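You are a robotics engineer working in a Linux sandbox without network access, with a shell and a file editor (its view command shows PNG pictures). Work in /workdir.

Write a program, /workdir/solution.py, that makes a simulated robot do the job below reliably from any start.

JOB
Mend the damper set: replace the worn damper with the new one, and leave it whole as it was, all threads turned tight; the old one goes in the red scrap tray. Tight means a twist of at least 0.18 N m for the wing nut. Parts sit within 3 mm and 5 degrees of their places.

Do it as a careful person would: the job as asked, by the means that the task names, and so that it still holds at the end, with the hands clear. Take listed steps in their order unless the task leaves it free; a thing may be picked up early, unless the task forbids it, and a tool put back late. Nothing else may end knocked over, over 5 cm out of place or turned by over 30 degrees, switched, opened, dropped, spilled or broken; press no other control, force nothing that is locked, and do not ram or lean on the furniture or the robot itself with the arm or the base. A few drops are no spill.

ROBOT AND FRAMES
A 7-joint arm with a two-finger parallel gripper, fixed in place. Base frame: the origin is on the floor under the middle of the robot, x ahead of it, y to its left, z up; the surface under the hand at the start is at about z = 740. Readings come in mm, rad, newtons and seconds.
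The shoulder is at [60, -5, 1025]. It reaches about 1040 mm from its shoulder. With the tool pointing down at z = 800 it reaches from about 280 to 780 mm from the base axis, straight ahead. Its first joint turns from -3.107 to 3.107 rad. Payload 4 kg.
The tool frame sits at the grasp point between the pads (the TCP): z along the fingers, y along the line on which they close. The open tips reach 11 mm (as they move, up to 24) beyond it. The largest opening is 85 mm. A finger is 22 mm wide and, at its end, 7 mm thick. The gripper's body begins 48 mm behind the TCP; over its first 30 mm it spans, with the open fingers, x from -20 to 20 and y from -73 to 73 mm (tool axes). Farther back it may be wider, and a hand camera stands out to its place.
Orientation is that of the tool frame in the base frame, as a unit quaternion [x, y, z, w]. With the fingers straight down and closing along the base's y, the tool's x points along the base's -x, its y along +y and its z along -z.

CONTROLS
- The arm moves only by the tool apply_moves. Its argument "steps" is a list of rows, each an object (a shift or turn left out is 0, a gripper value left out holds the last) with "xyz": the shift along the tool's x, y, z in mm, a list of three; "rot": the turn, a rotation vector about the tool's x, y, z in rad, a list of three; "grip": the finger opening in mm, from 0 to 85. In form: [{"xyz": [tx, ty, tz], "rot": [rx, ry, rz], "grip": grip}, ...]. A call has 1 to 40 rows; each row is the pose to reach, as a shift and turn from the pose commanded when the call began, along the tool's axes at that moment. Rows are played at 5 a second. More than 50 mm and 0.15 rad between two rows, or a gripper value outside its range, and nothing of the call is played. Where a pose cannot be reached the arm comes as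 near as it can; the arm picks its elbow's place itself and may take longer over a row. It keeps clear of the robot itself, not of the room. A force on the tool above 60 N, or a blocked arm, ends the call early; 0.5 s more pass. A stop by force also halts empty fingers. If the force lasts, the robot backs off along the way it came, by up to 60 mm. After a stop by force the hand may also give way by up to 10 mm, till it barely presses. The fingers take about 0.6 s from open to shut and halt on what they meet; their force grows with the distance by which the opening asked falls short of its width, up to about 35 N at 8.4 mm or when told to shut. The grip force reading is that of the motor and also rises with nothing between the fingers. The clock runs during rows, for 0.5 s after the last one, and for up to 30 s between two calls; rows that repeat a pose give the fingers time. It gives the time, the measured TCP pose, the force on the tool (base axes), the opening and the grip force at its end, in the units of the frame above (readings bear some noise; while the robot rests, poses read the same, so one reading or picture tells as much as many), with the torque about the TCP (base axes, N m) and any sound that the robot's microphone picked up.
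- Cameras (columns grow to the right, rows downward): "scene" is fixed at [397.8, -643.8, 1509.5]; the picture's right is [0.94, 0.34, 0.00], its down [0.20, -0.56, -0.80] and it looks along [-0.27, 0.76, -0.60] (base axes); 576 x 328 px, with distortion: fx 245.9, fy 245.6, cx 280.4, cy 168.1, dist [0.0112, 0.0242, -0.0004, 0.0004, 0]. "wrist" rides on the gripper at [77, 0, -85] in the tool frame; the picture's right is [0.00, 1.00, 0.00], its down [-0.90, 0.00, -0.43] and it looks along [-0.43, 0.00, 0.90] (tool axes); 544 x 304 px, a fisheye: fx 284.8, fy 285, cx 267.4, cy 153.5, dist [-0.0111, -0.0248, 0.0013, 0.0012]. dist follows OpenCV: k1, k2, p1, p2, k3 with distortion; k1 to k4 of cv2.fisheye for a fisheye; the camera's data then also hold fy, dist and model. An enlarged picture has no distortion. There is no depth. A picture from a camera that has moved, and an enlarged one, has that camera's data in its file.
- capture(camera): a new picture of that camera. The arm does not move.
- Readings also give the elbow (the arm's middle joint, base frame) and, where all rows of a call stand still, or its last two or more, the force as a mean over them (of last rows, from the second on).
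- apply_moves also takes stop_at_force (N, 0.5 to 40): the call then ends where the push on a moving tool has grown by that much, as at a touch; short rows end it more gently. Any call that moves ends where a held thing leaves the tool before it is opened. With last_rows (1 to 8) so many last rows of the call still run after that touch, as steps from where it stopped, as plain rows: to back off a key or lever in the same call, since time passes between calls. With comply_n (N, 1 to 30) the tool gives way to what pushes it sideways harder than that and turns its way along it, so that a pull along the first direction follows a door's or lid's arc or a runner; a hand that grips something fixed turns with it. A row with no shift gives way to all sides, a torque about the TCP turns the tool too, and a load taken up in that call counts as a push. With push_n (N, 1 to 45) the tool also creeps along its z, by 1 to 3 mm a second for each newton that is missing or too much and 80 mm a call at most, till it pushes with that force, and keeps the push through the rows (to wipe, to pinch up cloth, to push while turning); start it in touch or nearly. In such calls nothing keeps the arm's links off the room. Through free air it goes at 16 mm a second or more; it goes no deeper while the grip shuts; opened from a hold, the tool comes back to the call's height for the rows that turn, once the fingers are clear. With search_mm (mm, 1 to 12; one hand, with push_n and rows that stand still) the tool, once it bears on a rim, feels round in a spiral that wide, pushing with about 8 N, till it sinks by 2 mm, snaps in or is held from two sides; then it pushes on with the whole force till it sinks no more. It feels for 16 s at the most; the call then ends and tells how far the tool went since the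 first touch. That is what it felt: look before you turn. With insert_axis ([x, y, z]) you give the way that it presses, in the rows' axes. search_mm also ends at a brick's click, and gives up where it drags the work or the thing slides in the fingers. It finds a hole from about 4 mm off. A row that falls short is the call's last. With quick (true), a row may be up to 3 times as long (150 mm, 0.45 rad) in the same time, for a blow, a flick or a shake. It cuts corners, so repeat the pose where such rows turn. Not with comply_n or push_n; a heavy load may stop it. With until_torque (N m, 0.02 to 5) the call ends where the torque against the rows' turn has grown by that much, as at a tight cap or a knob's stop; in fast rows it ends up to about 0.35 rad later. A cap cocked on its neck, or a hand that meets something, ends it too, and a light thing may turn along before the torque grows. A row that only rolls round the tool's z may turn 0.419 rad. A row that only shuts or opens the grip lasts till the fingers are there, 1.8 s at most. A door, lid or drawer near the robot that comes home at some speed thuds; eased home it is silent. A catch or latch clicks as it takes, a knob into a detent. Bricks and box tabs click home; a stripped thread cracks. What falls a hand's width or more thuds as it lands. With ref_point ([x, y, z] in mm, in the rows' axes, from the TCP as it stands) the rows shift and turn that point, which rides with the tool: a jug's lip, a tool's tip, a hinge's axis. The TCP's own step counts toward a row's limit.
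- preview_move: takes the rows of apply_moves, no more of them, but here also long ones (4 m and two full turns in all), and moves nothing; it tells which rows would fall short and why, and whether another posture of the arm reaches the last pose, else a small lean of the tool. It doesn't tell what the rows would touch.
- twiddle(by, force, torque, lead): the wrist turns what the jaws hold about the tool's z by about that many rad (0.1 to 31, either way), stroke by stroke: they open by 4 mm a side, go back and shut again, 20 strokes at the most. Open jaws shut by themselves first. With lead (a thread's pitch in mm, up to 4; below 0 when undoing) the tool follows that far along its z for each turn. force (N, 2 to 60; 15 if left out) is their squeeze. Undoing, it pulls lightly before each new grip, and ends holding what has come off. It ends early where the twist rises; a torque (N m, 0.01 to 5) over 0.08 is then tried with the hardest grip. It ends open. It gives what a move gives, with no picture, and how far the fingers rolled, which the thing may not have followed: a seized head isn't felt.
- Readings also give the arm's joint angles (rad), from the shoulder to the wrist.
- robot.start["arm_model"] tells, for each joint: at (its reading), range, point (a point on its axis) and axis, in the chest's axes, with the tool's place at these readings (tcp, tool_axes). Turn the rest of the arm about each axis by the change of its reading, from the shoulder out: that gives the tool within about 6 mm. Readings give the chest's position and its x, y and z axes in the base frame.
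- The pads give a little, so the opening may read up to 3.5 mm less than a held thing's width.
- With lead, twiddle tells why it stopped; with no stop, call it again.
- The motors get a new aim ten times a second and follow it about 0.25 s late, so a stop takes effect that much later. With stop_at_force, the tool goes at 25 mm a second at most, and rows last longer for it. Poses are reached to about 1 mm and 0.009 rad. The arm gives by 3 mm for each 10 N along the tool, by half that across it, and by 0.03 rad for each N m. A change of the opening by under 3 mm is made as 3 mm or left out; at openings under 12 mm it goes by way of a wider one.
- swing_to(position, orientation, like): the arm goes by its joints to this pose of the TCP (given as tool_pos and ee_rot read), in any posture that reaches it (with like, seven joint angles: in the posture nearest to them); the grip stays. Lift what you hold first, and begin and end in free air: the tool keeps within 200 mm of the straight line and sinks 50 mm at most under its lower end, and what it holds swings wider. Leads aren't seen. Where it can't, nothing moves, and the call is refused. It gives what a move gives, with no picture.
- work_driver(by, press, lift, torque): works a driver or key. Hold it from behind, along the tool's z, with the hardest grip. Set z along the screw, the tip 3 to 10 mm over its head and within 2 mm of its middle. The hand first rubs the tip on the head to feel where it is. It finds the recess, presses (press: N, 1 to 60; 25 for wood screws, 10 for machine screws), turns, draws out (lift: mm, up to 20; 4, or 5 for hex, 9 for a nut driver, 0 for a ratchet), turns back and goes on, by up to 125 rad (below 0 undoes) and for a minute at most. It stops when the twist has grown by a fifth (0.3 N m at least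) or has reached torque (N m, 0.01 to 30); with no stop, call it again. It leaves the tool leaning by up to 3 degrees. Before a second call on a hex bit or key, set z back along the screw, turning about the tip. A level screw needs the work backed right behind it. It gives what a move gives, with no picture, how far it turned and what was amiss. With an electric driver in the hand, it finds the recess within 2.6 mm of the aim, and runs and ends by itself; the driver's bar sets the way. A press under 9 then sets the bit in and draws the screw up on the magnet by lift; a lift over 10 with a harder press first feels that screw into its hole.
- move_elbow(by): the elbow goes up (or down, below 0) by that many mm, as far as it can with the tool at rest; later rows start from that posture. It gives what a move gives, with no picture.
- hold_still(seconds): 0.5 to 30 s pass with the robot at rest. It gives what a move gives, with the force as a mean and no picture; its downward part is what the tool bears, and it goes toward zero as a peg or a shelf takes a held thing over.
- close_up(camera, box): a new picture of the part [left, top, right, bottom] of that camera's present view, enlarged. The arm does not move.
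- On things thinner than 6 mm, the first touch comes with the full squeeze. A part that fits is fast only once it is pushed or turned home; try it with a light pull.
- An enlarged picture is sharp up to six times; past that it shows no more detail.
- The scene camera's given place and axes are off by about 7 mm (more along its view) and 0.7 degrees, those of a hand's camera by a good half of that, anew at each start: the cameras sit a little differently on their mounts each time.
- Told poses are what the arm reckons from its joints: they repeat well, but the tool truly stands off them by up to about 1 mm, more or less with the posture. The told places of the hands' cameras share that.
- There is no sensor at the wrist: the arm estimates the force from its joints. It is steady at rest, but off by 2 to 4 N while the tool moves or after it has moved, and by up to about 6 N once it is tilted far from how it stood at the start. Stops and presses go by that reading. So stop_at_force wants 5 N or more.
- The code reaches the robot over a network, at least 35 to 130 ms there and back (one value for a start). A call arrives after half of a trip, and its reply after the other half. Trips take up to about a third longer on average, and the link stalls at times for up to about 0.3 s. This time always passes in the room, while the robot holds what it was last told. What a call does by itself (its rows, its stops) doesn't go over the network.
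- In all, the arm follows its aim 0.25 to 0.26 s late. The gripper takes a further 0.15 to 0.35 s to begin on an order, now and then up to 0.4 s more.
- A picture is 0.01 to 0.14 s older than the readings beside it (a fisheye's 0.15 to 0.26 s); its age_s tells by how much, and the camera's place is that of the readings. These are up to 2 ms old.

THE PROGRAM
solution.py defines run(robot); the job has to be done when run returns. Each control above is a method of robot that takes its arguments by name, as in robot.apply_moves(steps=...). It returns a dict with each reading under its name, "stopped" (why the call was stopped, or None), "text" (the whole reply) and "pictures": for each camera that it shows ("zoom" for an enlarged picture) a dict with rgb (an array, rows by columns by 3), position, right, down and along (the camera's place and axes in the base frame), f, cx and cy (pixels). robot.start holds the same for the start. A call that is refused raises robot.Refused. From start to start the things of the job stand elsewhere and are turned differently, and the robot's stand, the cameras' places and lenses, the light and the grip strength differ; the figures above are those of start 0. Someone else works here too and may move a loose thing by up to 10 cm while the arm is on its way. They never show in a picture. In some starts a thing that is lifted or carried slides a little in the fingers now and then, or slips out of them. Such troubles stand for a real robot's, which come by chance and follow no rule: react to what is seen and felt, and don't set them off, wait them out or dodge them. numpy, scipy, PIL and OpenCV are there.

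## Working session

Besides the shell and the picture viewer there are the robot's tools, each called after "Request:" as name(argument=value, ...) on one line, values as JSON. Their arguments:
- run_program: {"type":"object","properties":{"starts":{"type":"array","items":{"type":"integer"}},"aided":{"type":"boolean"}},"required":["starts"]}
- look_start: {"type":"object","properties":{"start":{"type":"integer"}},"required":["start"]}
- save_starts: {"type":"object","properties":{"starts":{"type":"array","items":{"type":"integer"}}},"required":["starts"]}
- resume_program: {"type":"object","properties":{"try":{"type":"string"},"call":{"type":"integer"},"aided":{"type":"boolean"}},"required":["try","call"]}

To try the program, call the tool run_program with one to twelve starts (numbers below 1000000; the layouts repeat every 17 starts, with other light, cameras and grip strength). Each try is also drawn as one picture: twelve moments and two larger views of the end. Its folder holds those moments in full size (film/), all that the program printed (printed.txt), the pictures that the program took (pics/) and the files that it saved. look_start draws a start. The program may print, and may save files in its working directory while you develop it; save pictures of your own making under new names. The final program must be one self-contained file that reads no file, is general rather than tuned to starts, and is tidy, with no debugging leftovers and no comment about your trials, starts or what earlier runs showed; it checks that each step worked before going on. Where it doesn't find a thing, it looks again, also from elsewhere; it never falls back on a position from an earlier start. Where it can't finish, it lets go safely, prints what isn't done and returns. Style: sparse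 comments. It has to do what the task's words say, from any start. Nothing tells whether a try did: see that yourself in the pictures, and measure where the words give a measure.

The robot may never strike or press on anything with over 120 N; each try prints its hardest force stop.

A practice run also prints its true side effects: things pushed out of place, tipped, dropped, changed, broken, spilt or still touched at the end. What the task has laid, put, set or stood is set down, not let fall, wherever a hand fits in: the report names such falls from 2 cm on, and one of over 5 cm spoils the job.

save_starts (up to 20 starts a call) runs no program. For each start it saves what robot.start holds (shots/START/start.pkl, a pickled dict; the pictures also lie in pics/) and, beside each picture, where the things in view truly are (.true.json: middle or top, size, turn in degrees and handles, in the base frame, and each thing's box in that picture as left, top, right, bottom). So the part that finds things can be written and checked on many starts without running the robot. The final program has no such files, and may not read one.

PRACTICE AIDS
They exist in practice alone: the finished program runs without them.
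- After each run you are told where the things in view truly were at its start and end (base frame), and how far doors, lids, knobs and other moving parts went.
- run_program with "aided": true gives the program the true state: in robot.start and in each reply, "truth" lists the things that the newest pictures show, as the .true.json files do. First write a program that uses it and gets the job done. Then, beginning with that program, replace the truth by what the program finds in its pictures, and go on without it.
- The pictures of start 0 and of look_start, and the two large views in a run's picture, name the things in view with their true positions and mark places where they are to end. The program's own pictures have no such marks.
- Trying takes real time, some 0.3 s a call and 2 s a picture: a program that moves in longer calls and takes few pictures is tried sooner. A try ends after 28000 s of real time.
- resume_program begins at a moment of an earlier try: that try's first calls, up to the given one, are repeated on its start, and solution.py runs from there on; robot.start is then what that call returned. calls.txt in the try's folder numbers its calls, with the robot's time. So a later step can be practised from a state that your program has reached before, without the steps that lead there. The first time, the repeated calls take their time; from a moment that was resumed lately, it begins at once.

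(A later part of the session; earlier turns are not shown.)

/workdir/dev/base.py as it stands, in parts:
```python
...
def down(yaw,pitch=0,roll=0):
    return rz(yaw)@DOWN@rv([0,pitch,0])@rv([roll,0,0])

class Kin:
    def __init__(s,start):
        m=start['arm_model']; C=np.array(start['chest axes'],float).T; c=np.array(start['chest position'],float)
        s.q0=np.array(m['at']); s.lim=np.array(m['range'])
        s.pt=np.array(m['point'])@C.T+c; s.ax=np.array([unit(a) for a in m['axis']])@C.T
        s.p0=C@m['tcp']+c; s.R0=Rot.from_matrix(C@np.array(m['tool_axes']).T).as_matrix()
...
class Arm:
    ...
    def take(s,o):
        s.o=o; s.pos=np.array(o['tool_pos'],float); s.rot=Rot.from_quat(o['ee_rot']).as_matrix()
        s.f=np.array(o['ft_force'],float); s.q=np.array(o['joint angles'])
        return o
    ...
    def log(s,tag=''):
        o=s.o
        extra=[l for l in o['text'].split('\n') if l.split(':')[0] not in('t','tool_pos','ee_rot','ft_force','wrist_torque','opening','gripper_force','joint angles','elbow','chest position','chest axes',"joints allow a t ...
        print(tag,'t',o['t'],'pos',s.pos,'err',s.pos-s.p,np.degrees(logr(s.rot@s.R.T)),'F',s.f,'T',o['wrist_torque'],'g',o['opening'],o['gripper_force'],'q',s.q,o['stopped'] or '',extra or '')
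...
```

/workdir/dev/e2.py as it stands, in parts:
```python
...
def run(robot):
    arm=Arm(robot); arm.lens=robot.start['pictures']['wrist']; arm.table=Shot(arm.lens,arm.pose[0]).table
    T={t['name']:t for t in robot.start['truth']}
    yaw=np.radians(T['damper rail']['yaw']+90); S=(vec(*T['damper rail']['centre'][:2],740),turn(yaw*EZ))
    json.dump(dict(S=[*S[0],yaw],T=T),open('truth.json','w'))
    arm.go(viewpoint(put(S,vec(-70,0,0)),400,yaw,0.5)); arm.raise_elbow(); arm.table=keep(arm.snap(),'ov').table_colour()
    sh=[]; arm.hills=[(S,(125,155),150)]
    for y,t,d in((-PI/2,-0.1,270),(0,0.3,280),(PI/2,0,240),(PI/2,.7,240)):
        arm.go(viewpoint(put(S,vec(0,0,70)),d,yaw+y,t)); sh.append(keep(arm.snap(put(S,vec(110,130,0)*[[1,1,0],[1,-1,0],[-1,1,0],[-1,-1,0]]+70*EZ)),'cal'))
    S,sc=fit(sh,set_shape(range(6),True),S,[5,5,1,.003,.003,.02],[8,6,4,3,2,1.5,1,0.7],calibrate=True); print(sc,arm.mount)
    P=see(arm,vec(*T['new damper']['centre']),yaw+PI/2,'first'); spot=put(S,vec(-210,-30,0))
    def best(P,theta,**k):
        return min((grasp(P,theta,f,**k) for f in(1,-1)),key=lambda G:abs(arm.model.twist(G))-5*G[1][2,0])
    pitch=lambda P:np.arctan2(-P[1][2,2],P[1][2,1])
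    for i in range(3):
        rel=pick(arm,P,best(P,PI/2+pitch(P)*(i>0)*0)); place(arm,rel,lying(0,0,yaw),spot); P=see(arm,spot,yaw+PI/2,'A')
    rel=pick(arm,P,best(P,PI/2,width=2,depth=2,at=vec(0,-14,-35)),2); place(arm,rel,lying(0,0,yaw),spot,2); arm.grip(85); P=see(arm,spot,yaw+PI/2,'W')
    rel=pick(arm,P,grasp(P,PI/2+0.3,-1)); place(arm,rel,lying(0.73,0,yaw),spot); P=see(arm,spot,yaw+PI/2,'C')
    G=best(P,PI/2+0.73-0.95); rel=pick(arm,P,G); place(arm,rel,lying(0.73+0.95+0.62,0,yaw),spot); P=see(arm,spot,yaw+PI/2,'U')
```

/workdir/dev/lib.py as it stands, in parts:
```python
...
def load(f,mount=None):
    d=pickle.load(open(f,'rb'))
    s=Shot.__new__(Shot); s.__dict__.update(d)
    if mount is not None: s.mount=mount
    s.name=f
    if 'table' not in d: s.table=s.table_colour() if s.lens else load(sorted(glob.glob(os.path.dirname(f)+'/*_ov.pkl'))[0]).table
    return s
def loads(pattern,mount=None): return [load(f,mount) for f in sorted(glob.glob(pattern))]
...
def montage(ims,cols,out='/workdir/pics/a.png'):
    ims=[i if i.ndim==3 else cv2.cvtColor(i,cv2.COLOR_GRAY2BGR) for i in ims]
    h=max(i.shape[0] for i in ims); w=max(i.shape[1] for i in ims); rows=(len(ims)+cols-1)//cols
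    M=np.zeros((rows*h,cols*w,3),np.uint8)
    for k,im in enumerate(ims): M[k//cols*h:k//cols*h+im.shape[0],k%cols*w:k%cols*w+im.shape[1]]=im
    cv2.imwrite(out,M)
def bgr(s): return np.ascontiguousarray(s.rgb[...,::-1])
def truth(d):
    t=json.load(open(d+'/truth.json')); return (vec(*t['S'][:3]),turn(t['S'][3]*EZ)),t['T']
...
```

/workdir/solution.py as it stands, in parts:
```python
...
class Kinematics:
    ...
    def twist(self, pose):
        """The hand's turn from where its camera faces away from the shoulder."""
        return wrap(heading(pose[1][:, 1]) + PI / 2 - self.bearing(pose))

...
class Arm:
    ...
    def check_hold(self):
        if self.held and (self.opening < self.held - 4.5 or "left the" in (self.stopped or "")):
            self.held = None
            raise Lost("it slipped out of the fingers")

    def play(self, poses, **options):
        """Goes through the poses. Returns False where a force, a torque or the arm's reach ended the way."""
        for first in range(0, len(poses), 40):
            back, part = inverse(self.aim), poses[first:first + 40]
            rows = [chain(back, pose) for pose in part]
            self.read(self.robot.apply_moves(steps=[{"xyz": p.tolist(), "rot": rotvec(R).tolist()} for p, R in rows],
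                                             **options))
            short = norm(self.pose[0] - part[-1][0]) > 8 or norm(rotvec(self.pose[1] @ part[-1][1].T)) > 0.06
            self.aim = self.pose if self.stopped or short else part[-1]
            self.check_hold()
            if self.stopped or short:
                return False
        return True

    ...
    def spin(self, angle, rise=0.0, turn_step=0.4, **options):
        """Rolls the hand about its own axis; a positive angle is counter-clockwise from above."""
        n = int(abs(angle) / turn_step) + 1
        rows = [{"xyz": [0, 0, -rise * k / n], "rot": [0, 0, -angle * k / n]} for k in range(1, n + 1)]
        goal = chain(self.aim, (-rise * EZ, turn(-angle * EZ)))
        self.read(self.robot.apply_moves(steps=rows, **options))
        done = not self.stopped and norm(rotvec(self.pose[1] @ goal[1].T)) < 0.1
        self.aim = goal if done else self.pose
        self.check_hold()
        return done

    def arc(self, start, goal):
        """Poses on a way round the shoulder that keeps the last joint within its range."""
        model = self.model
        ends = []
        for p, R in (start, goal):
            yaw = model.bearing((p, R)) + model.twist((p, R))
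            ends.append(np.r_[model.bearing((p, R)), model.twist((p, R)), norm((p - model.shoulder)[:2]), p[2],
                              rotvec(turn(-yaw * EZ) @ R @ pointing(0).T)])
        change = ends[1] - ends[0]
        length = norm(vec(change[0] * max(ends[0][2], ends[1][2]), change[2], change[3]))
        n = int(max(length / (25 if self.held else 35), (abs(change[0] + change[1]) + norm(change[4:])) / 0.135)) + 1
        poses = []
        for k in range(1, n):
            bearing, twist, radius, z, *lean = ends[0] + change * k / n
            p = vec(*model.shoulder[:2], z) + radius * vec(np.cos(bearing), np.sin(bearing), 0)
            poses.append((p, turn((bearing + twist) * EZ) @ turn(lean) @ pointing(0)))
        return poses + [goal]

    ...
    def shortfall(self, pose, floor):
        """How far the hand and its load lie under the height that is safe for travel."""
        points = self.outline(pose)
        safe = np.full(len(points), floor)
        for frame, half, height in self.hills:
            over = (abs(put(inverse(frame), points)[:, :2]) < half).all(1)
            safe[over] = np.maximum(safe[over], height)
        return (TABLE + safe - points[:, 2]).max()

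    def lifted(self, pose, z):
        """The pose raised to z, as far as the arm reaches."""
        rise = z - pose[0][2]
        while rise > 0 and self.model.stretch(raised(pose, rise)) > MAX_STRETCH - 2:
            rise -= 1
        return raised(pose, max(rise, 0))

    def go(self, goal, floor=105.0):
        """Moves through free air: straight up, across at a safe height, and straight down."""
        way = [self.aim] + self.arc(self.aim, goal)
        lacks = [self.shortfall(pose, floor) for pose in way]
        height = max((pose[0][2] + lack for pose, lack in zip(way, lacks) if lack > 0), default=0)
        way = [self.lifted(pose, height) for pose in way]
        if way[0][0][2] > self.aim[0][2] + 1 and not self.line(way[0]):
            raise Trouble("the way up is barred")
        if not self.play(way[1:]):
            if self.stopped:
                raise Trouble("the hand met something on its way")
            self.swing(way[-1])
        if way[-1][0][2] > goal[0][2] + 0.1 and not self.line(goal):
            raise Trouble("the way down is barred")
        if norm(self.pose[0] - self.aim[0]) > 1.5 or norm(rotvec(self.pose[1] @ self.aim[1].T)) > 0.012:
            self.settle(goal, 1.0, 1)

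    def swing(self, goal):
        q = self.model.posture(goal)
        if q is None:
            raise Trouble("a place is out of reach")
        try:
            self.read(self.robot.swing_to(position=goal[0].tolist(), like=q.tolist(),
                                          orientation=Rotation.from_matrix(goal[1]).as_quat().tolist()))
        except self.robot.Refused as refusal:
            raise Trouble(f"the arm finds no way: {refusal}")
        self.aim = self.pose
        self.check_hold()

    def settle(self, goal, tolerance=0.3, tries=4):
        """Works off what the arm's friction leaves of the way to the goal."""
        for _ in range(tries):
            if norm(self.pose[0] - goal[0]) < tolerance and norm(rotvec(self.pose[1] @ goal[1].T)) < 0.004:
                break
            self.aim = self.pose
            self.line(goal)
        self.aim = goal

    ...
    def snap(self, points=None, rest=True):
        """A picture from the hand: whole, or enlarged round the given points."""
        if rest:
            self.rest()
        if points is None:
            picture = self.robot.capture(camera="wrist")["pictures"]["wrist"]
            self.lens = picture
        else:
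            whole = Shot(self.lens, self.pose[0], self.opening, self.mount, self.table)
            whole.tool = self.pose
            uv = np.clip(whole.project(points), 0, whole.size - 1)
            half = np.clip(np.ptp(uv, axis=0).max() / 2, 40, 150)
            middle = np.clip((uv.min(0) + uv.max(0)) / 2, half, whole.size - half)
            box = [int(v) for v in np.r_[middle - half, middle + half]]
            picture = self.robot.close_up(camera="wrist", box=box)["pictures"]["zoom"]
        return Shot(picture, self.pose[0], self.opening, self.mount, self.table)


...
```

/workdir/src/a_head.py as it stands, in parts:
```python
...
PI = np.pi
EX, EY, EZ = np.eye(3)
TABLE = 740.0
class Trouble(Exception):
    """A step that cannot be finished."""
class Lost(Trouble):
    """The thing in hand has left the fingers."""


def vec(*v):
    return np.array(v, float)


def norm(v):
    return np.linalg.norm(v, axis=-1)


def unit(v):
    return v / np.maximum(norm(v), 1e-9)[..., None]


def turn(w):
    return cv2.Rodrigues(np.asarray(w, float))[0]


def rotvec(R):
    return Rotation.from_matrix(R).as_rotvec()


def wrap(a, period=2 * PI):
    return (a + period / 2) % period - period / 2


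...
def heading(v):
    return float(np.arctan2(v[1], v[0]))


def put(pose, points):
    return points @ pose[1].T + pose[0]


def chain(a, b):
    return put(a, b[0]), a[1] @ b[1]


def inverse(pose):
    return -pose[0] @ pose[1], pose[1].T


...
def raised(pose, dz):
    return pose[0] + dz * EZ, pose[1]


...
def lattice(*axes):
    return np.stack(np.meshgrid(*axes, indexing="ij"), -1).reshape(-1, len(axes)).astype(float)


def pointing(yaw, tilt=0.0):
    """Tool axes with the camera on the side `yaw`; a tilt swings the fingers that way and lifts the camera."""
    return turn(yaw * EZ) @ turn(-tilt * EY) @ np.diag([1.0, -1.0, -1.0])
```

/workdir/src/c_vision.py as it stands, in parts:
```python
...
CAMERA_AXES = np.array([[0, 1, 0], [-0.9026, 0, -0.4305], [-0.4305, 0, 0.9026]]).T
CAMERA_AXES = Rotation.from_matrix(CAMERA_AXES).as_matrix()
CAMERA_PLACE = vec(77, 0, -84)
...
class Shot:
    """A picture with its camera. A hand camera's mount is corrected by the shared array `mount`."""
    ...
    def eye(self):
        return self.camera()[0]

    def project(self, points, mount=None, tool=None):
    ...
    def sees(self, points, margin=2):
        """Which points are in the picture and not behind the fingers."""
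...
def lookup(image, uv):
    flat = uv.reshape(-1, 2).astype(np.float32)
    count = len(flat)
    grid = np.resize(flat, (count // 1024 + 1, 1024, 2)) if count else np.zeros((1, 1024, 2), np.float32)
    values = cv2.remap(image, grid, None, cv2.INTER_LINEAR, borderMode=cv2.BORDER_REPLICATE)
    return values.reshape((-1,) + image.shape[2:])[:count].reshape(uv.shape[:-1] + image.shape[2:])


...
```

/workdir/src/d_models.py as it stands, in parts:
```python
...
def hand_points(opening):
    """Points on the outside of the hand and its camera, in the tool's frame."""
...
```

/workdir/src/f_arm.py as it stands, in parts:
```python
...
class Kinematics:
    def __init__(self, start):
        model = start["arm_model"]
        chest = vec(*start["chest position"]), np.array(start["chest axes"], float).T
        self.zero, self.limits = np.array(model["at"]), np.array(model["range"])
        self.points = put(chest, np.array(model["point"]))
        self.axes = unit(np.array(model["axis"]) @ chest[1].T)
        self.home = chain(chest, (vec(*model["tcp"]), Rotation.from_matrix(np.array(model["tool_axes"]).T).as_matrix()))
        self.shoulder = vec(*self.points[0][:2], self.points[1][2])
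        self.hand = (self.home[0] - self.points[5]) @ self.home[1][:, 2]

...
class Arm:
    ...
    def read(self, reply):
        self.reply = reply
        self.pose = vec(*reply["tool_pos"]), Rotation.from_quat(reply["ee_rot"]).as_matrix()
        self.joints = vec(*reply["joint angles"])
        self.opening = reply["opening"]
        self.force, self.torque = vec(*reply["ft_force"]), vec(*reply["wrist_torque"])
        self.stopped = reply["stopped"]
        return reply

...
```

View /workdir/runs/013_start9/film.png

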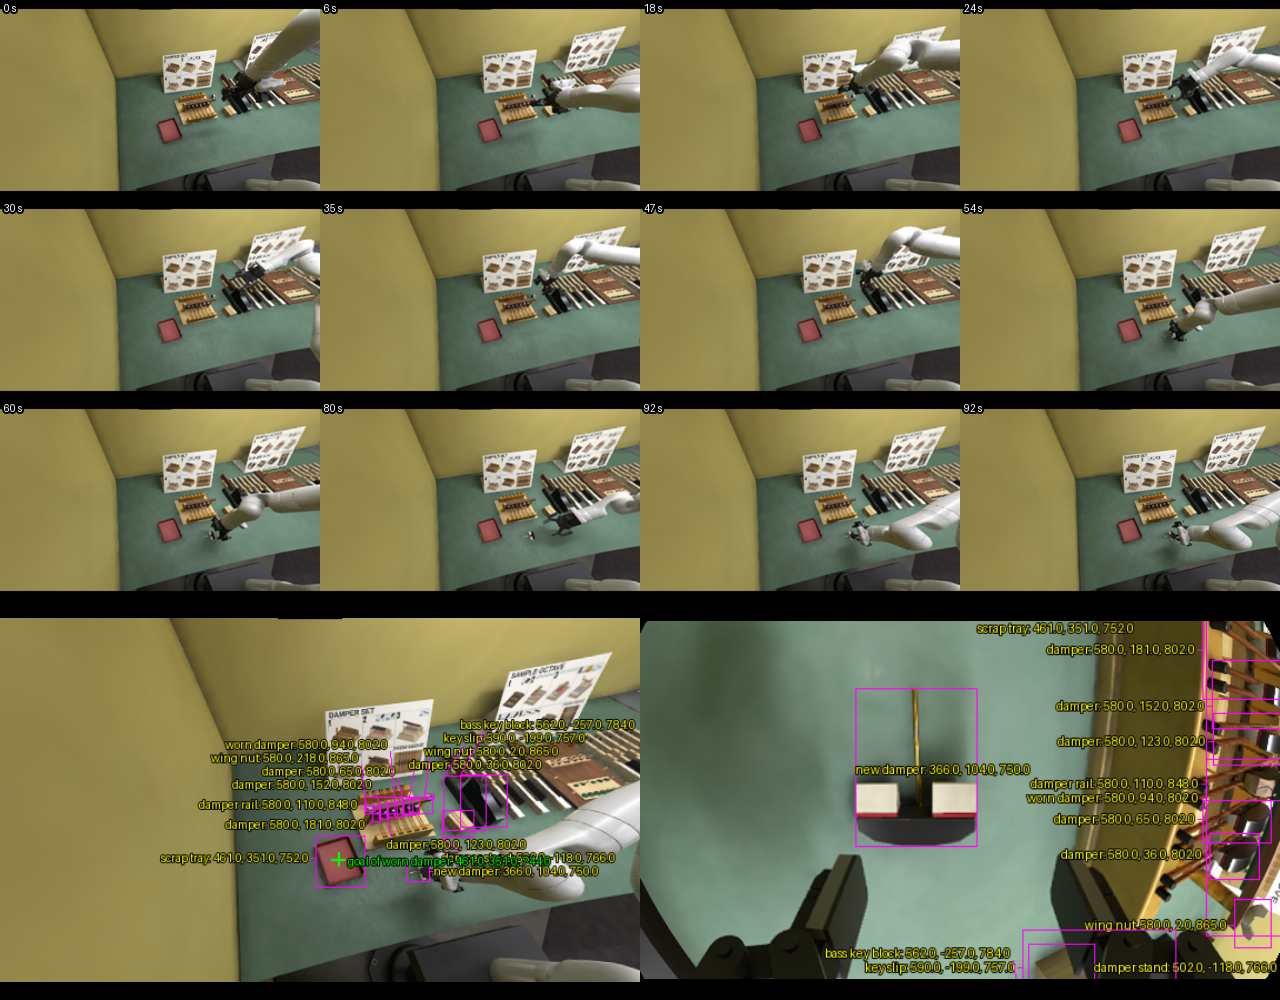

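```bash
cd /workdir && cat > /tmp/v.py <<'E'
exec(open('/workdir/dev/lib.py').read())
ims=[]
for k in (4,5,7,10,12,16):
    S,T=truth(f'runs/011_start{k}'); m=np.load(f'runs/011_start{k}/mount.npy')
    g=lattice(np.arange(250,-450,-2.),np.arange(620,-700,-2.),[0]); P=put(S,g); im=np.zeros((len(g),3),np.uint8); best=np.full(len(g),1e9)
    for s in loads(f'runs/011_start{k}/*_ov.pkl',m):
        ok=s.sees(P)&(norm(P-s.eye)<best); im[ok]=lookup(bgr(s),s.project(P))[ok]; best[ok]=norm(P-s.eye)[ok]
    r=norm(P[:,:2]-[60,-5])
    for q in(300,400,500,600,700): im[abs(r-q)<1]=255
    ims.append(im.reshape(350,-1,3))
montage(ims,2)
st=pickle.load(open('shots/9/start.pkl','rb')); K=Kinematics(st); print(K.limits,K.hand,K.points,K.shoulder)
for k in range(17):
    st=pickle.load(open(f'shots/{k}/start.pkl','rb')); print(k,st['tool_pos'],st['chest position'],np.array(st['joint angles']))
E
python3 /tmp/v.py
```

```text
[[-3.05  3.05]
 [-2.2   2.2 ]
 [-3.05  3.05]
 [ 0.03  2.53]
 [-3.05  3.05]
 [-2.04  2.04]
 [-3.05  3.05]] 309.50023463892256 [[  59.9    0.   896.4]
 [  56.8   -4.4 1024.8]
 [ 124.   -58.6 1216.8]
 [ 191.9 -102.4 1411.1]
 [ 365.4   11.3 1389.1]
 [ 454.9   66.6 1376.8]
 [ 454.8   66.9 1209.3]] [  59.9    0.  1024.8]
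0 [466.4, 189.8, 1070.4] [0.0, -0.0, 1024.9] [ 0.02  0.4  -0.63  1.36  0.23  1.46  2.5 ]
1 [-40.4, -374.1, 1123.2] [0.1, 0.2, 1024.9] [-1.81  0.17  0.04  1.42 -0.01  1.55 -1.3 ]
2 [373.8, -44.2, 1149.7] [-0.2, 0.1, 1025.0] [ 1.84 -0.61  1.13  1.54  0.57  1.84  2.51]
3 [454.9, -68.0, 1087.7] [0.2, -0.0, 1024.9] [ 0.78  0.56  1.62  1.51 -0.57  1.65 -2.34]
4 [-27.2, -375.3, 1138.3] [-0.1, -0.1, 1024.8] [-1.48  0.17  0.4   1.39 -0.07  1.6  -1.26]
5 [396.8, -232.7, 1120.1] [0.2, -0.0, 1024.8] [-0.24  0.23  0.49  1.37 -0.11  1.56 -2.42]
6 [14.9, -376.7, 1103.0] [0.1, 0.2, 1024.7] [-1.68  0.15  0.01  1.5  -0.    1.48 -1.45]
7 [104.6, 361.5, 1118.4] [-0.1, 0.0, 1024.8] [ 1.44  0.12 -0.    1.5   0.    1.52  1.7 ]
8 [443.2, 124.2, 1060.2] [0.0, 0.1, 1024.9] [-0.37  0.37 -0.97  1.53  0.3   1.4   2.53]
9 [454.9, 66.9, 1067.2] [-0.1, 0.0, 1024.8] [-0.61  0.42 -1.15  1.51  0.38  1.45  2.59]
10 [456.8, -51.4, 1081.5] [-0.1, 0.0, 1024.7] [ 0.82  0.58  1.63  1.53 -0.58  1.64 -2.36]
11 [376.8, 330.9, 1124.3] [0.0, 0.3, 1024.8] [ 0.81  0.35  0.02  1.18 -0.01  1.61  2.34]
12 [138.3, -349.8, 1150.4] [-0.3, 0.1, 1024.7] [-1.35  0.1   0.01  1.41 -0.    1.62 -1.78]
13 [496.0, 38.9, 1064.0] [0.1, 0.1, 1024.9] [-0.65  0.65 -1.38  1.4   0.64  1.59  2.48]
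14 [448.2, 102.1, 1113.9] [0.1, 0.1, 1024.8] [-0.49  0.39 -1.14  1.38  0.36  1.59  2.54]
15 [459.9, -29.1, 1084.6] [-0.1, -0.0, 1024.7] [-0.93  0.61 -1.51  1.47  0.61  1.62  2.61]
16 [534.2, 142.7, 1067.4] [-0.1, 0.1, 1024.7] [-0.11  0.54 -0.73  1.19  0.35  1.53  2.58]
```

View /workdir/pics/a.png

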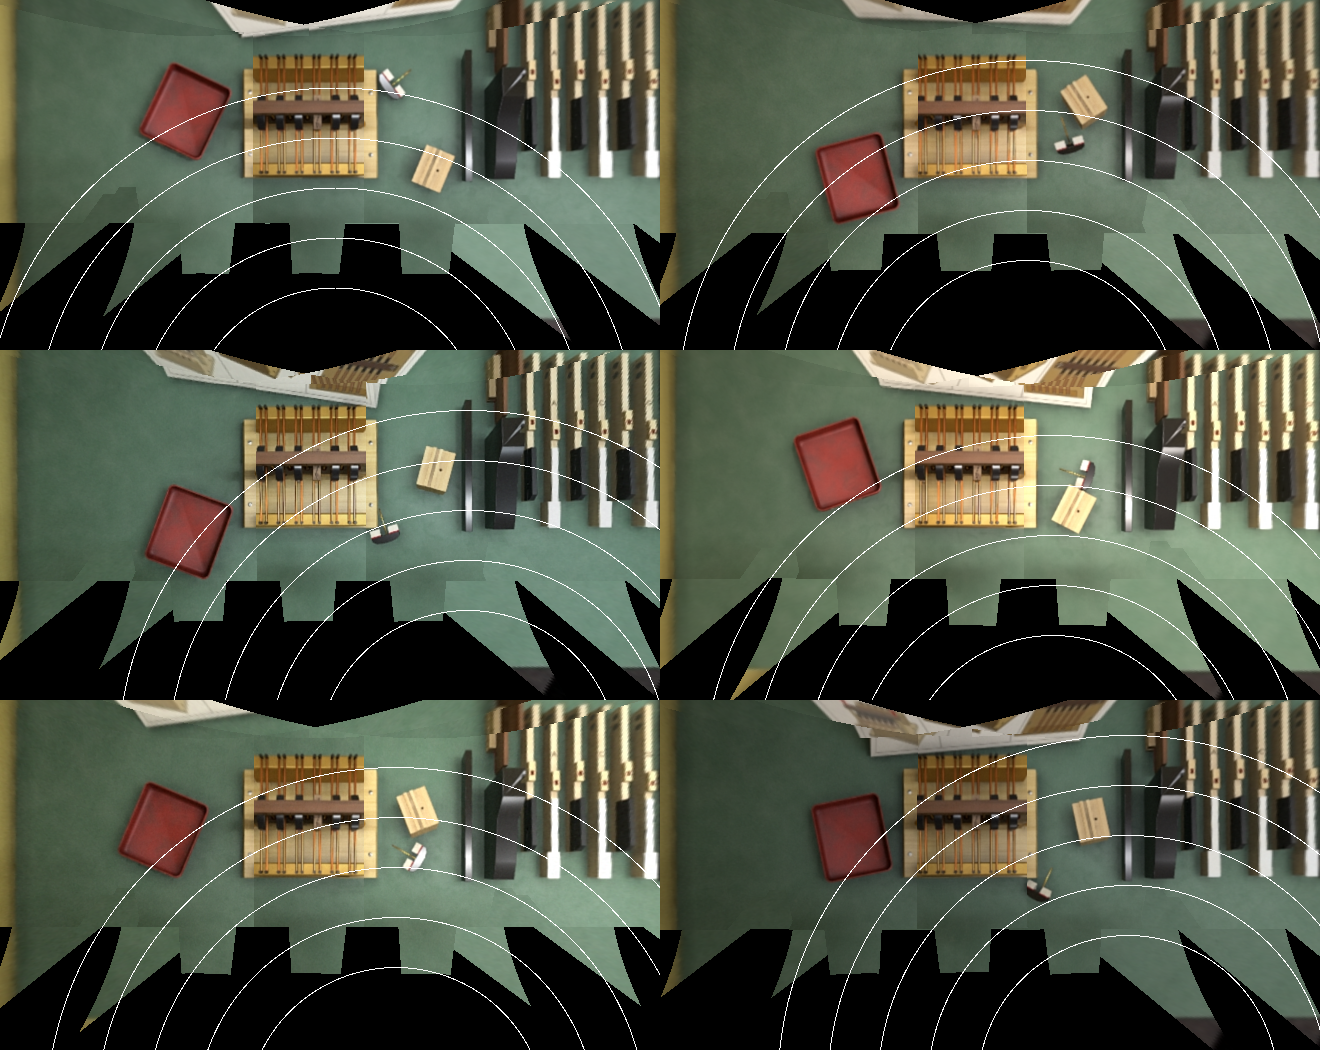

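```bash
cd /workdir && cp src/f_arm.py dev/f_arm_old.py && cat > src/f_arm.py <<'E'
# ---------------------------------------------------------------- the arm

class Kinematics:
    """The arm as two links with a ball wrist and the elbow up."""

    def __init__(self, start):
        model = start["arm_model"]
        chest = vec(*start["chest position"]), np.array(start["chest axes"], float).T
        points = put(chest, np.array(model["point"]))
        self.shoulder = vec(*points[0][:2], points[1][2])
        self.upper, self.fore = norm(points[3] - points[1]), norm(points[5] - points[3])
        self.hand = norm(put(chest, vec(*model["tcp"])) - points[5])
        self.reach = self.upper + self.fore - 4.5
        self.limits = np.array(model["range"])[:, 1]

    def wrist(self, pose):
        return pose[0] - self.hand * pose[1][:, 2]

    def stretch(self, pose):
        return norm(self.wrist(pose) - self.shoulder)

    def bearing(self, pose):
        return heading(pose[0] - self.shoulder)

    def twist(self, pose):
        """The hand's turn from where its camera faces away from the shoulder."""
        return wrap(heading(pose[1][:, 1]) + PI / 2 - self.bearing(pose))

    def posture(self, pose):
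        way, a, b = self.wrist(pose) - self.shoulder, self.upper, self.fore
        d = np.clip(norm(way), a - b + 1, a + b - 1)
        lean = np.arctan2(norm(way[:2]), way[2]) - np.arccos((a * a + d * d - b * b) / (2 * a * d))
        bend = np.arccos((d * d - a * a - b * b) / (2 * a * b))
        M = (turn(heading(way) * EZ) @ turn((lean + bend) * EY)).T @ pose[1]
        return vec(heading(way), lean, 0, bend, -heading(M[:, 2]), np.arccos(M[2, 2]), heading(M[2]))

    def ease(self, pose):
        """The least margin, about in rad, to a joint's end or a straight wrist; below 0 the pose will not do."""
        q = self.posture(pose)
        return min((self.limits - 0.08 - abs(q)).min(), q[5] - 0.2, 2.3 - abs(q[4]), (self.reach - self.stretch(pose)) / 100)


class Arm:
    def __init__(self, robot):
        self.robot = robot
        self.model = Kinematics(robot.start)
        self.mount, self.table = np.zeros(7), None
        self.held, self.load = None, np.zeros((0, 3))
        self.hills = []
        self.read(robot.start)
        self.aim = self.pose

    def read(self, reply):
        self.pose = vec(*reply["tool_pos"]), Rotation.from_quat(reply["ee_rot"]).as_matrix()
        self.joints = vec(*reply["joint angles"])
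        self.opening = reply["opening"]
        self.force, self.torque = vec(*reply["ft_force"]), vec(*reply["wrist_torque"])
        self.stopped = reply["stopped"]

    @property
    def lag(self):
        """How much higher the tool stands than it was told to."""
        return self.pose[0][2] - self.aim[0][2]

    def check_hold(self):
        if self.held and (self.opening < self.held - 4.5 or "left the" in (self.stopped or "")):
            self.held, self.load = None, self.load[:0]
            raise Lost("it slipped out of the fingers")

    def play(self, poses, **options):
        """Goes through the poses. Returns False where a force, a torque or the arm's reach ended the way."""
        for first in range(0, len(poses), 40):
            back, part = inverse(self.aim), poses[first:first + 40]
            rows = [chain(back, pose) for pose in part]
            self.read(self.robot.apply_moves(steps=[{"xyz": p.tolist(), "rot": rotvec(R).tolist()} for p, R in rows],
                                             **options))
            short = norm(self.pose[0] - part[-1][0]) > 8 or norm(rotvec(self.pose[1] @ part[-1][1].T)) > 0.06
            self.aim = self.pose if self.stopped or short else part[-1]
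            self.check_hold()
            if self.stopped or short:
                return False
        return True

    def line(self, goal, step=20.0, **options):
        (p, R), w = self.aim, rotvec(goal[1] @ self.aim[1].T)
        n = int(max(norm(goal[0] - p) / step, norm(w) / 0.12)) + 1
        return self.play([(p + (goal[0] - p) * k / n, turn(w * k / n) @ R) for k in range(1, n + 1)], **options)

    def rise(self, by, step=15.0, **options):
        return self.line(self.lifted(self.aim, self.aim[0][2] + by) if by > 0 else raised(self.aim, by), step, **options)

    def spin(self, angle, rise=0.0, step=0.4, **options):
        """Rolls the hand about its own axis; a positive angle is counter-clockwise from above."""
        n = min(int(abs(angle) / step) + 1, 40)
        rows = [{"xyz": [0, 0, -rise * k / n], "rot": [0, 0, -angle * k / n]} for k in range(1, n + 1)]
        start, goal = self.aim, chain(self.aim, (-rise * EZ, turn(-angle * EZ)))
        self.read(self.robot.apply_moves(steps=rows, **options))
        turned = angle / 2 + wrap(heading(self.pose[1][:, 0]) - heading(start[1][:, 0]) - angle / 2)
        whole = not self.stopped and abs(turned - angle) < 0.1
        self.aim = goal if whole else chain(start, (-rise * turned / angle * EZ, turn(-turned * EZ)))
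        self.check_hold()
        return angle if whole else turned

    def arc(self, start, goal):
        """Poses on a way round the shoulder that keeps the last joint within its range."""
        model = self.model
        ends = []
        for p, R in (start, goal):
            bearing, twist = model.bearing((p, R)), model.twist((p, R))
            lean = rotvec(turn(-(bearing + twist) * EZ) @ R @ pointing(0).T)
            ends.append(np.r_[bearing, twist, norm((p - model.shoulder)[:2]), p[2], lean])
        change = ends[1] - ends[0]
        length = norm(vec(change[0] * max(ends[0][2], ends[1][2]), change[2], change[3]))
        n = int(max(length / (25 if self.held else 35), (abs(change[0] + change[1]) + norm(change[4:])) / 0.135)) + 1
        poses = []
        for k in range(1, n):
            bearing, twist, radius, z, *lean = ends[0] + change * k / n
            p = vec(*model.shoulder[:2], z) + radius * vec(np.cos(bearing), np.sin(bearing), 0)
            poses.append((p, turn((bearing + twist) * EZ) @ turn(lean) @ pointing(0)))
        return [start] + poses + [goal]

    def shortfall(self, pose, floor):
        """How far the hand and its load lie under the height that is safe for travel."""
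        points = put(pose, np.vstack([hand_points(round(self.opening)), self.load]))
        safe = np.full(len(points), float(floor))
        for frame, half, height in self.hills:
            over = (abs(put(inverse(frame), points)[:, :2]) < half).all(1)
            safe[over] = np.maximum(safe[over], height)
        return (TABLE + safe - points[:, 2]).max()

    def lifted(self, pose, z):
        """The pose raised to z, as far as the arm reaches."""
        rise = z - pose[0][2]
        while rise > 0 and self.model.stretch(raised(pose, rise)) > self.model.reach:
            rise -= 1
        return raised(pose, max(rise, 0))

    def go(self, goal, floor=105.0):
        """Moves through free air: straight up, across at a safe height, and straight down."""
        way = self.arc(self.aim, goal)
        lacks = [self.shortfall(pose, floor) for pose in way]
        height = max((pose[0][2] + lack for pose, lack in zip(way, lacks) if lack > 0), default=0)
        way = [self.lifted(pose, height) for pose in way]
        if way[0][0][2] > self.aim[0][2] + 1 and not self.line(way[0]):
            raise Trouble("the way up is barred")
        self.raise_elbow()
        smooth = all(self.model.ease(pose) > -0.08 for pose in way[3:-1])
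        if not (smooth and self.play(way[1:])):
            if smooth and self.stopped:
                raise Trouble("the hand met something on its way")
            self.swing(goal)
        self.raise_elbow()
        if abs(self.joints[4] - self.model.posture(self.pose)[4]) > 2:
            self.swing(goal)
        if norm(self.aim[0] - goal[0]) > 0.1 and not self.line(goal):
            raise Trouble("the way down is barred")
        self.settle(goal, 1.2, 1)

    def swing(self, goal):
        """Goes by the joints to a pose well over the goal."""
        start, end = (self.lifted(pose, pose[0][2] + self.shortfall(pose, 215)) for pose in (self.aim, goal))
        self.line(start)
        try:
            self.read(self.robot.swing_to(position=end[0].tolist(), like=self.model.posture(end).tolist(),
                                          orientation=Rotation.from_matrix(end[1]).as_quat().tolist()))
        except self.robot.Refused as refusal:
            raise Trouble(f"the arm finds no way: {refusal}")
        self.aim = self.pose
        self.check_hold()
        if norm(self.pose[0] - end[0]) > 10:
            raise Trouble("the hand met something on its way")

    def settle(self, goal, tolerance=0.3, tries=4):
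        """Works off what the arm's friction leaves of the way to the goal."""
        for _ in range(tries):
            if max(norm(self.pose[0] - goal[0]), 100 * norm(rotvec(self.pose[1] @ goal[1].T))) < tolerance:
                break
            self.aim = self.pose
            self.line(goal)
        self.aim = goal

    def raise_elbow(self):
        if abs(self.joints[2]) > 0.55:
            try:
                self.read(self.robot.move_elbow(by=300))
            except self.robot.Refused:
                return
            self.check_hold()

    def grip(self, opening):
        self.held, self.load = None, self.load[:0]
        self.read(self.robot.apply_moves(steps=[{"grip": float(opening)}]))
        return self.opening

    def rest(self):
        self.read(self.robot.hold_still(seconds=0.5))
        self.check_hold()

    def snap(self, points=None):
        """A picture from the hand: whole, or enlarged round the given points."""
        self.rest()
        if points is None:
            picture = self.lens = self.robot.capture(camera="wrist")["pictures"]["wrist"]
        else:
            whole = Shot(self.lens, self.pose[0], self.opening, self.mount, self.table)
            whole.tool = self.pose
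            uv = np.clip(whole.project(points), 0, whole.size - 1)
            half = np.clip(np.ptp(uv, axis=0).max() / 2, 45, 150)
            middle = np.clip((uv.min(0) + uv.max(0)) / 2, half, whole.size - half)
            box = [int(v) for v in np.r_[middle - half, middle + half]]
            picture = self.robot.close_up(camera="wrist", box=box)["pictures"]["zoom"]
        return Shot(picture, self.pose[0], self.opening, self.mount, self.table)

    def view(self, target, distance, yaw, tilt=0.0):
        """Points the hand camera at the target from about that side, as the arm's reach allows."""
        across = unit(np.cross(target - self.model.shoulder, EZ))
        for swerve in (0, 0.5, -0.5, 1, -1, 2, -2):
            for lean in (0, 0.2, -0.2, 0.4, -0.4):
                R = turn(lean * across) @ pointing(yaw + swerve, tilt)
                pose = target - R @ (CAMERA_PLACE + distance * CAMERA_AXES[:, 2]), R
                while self.shortfall(pose, 70) > 0:
                    pose = chain(pose, (-10 * CAMERA_AXES[:, 2], np.eye(3)))
                if self.model.ease(pose) > 0.1:
                    return self.go(pose, 70)
        raise Trouble("a place cannot be looked at")


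E
cat > /tmp/v.py <<'E'
exec(open('/workdir/dev/lib.py').read())
st=pickle.load(open('shots/9/start.pkl','rb')); K=Kinematics(st); print(K.upper,K.fore,K.hand,K.reach)
g={}; exec(open('src/a_head.py').read()+open('dev/f_arm_old.py').read(),g); O=g['Kinematics'](st)
for p,y,t in [((500,100,800),0.3,0),((500,100,800),1.5,.8),((500,-100,770),-1.5,1.0),((400,300,770),2.5,-.7),((630,418,900),-1.57,0)]:
    P=(vec(*p),pointing(y,t)); print(O.posture(P),K.posture(P),round(K.ease(P),2),O.stretch(P),K.stretch(P))
E
python3 /tmp/v.py
```

```text
420.81314142977993 314.4940222007407 309.50027463638867 730.8071636305206
[ 0.22  0.66 -0.    1.82  0.    0.66  0.08] [ 0.22  0.66  0.    1.82 -0.    0.66  0.08] 0.46 459.19727759198287 459.1972849696301
[-0.42  0.86 -0.21  1.88 -0.9   0.84  2.54] [-0.28  0.85  0.    1.88 -1.04  0.95  2.64] 0.34 441.530216734787 441.5302220788026
[ 0.51  1.04  0.22  1.82  0.99  0.95 -2.73] [ 0.36  1.04  0.    1.82  1.13  1.1  -2.83] 0.14 459.3606148641862 459.360620236419
[1.21 0.88 0.08 1.83 0.89 0.84 0.6 ] [1.16 0.88 0.   1.83 0.94 0.89 0.55] 0.62 456.8290806979948 456.8290854918741
[ 0.63  1.22  0.02  0.22 -0.02  1.7  -2.2 ] [ 0.63  1.22  0.    0.23 -0.    1.7  -2.2 ] 0.0 730.6518915842709 730.6519016951626
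```

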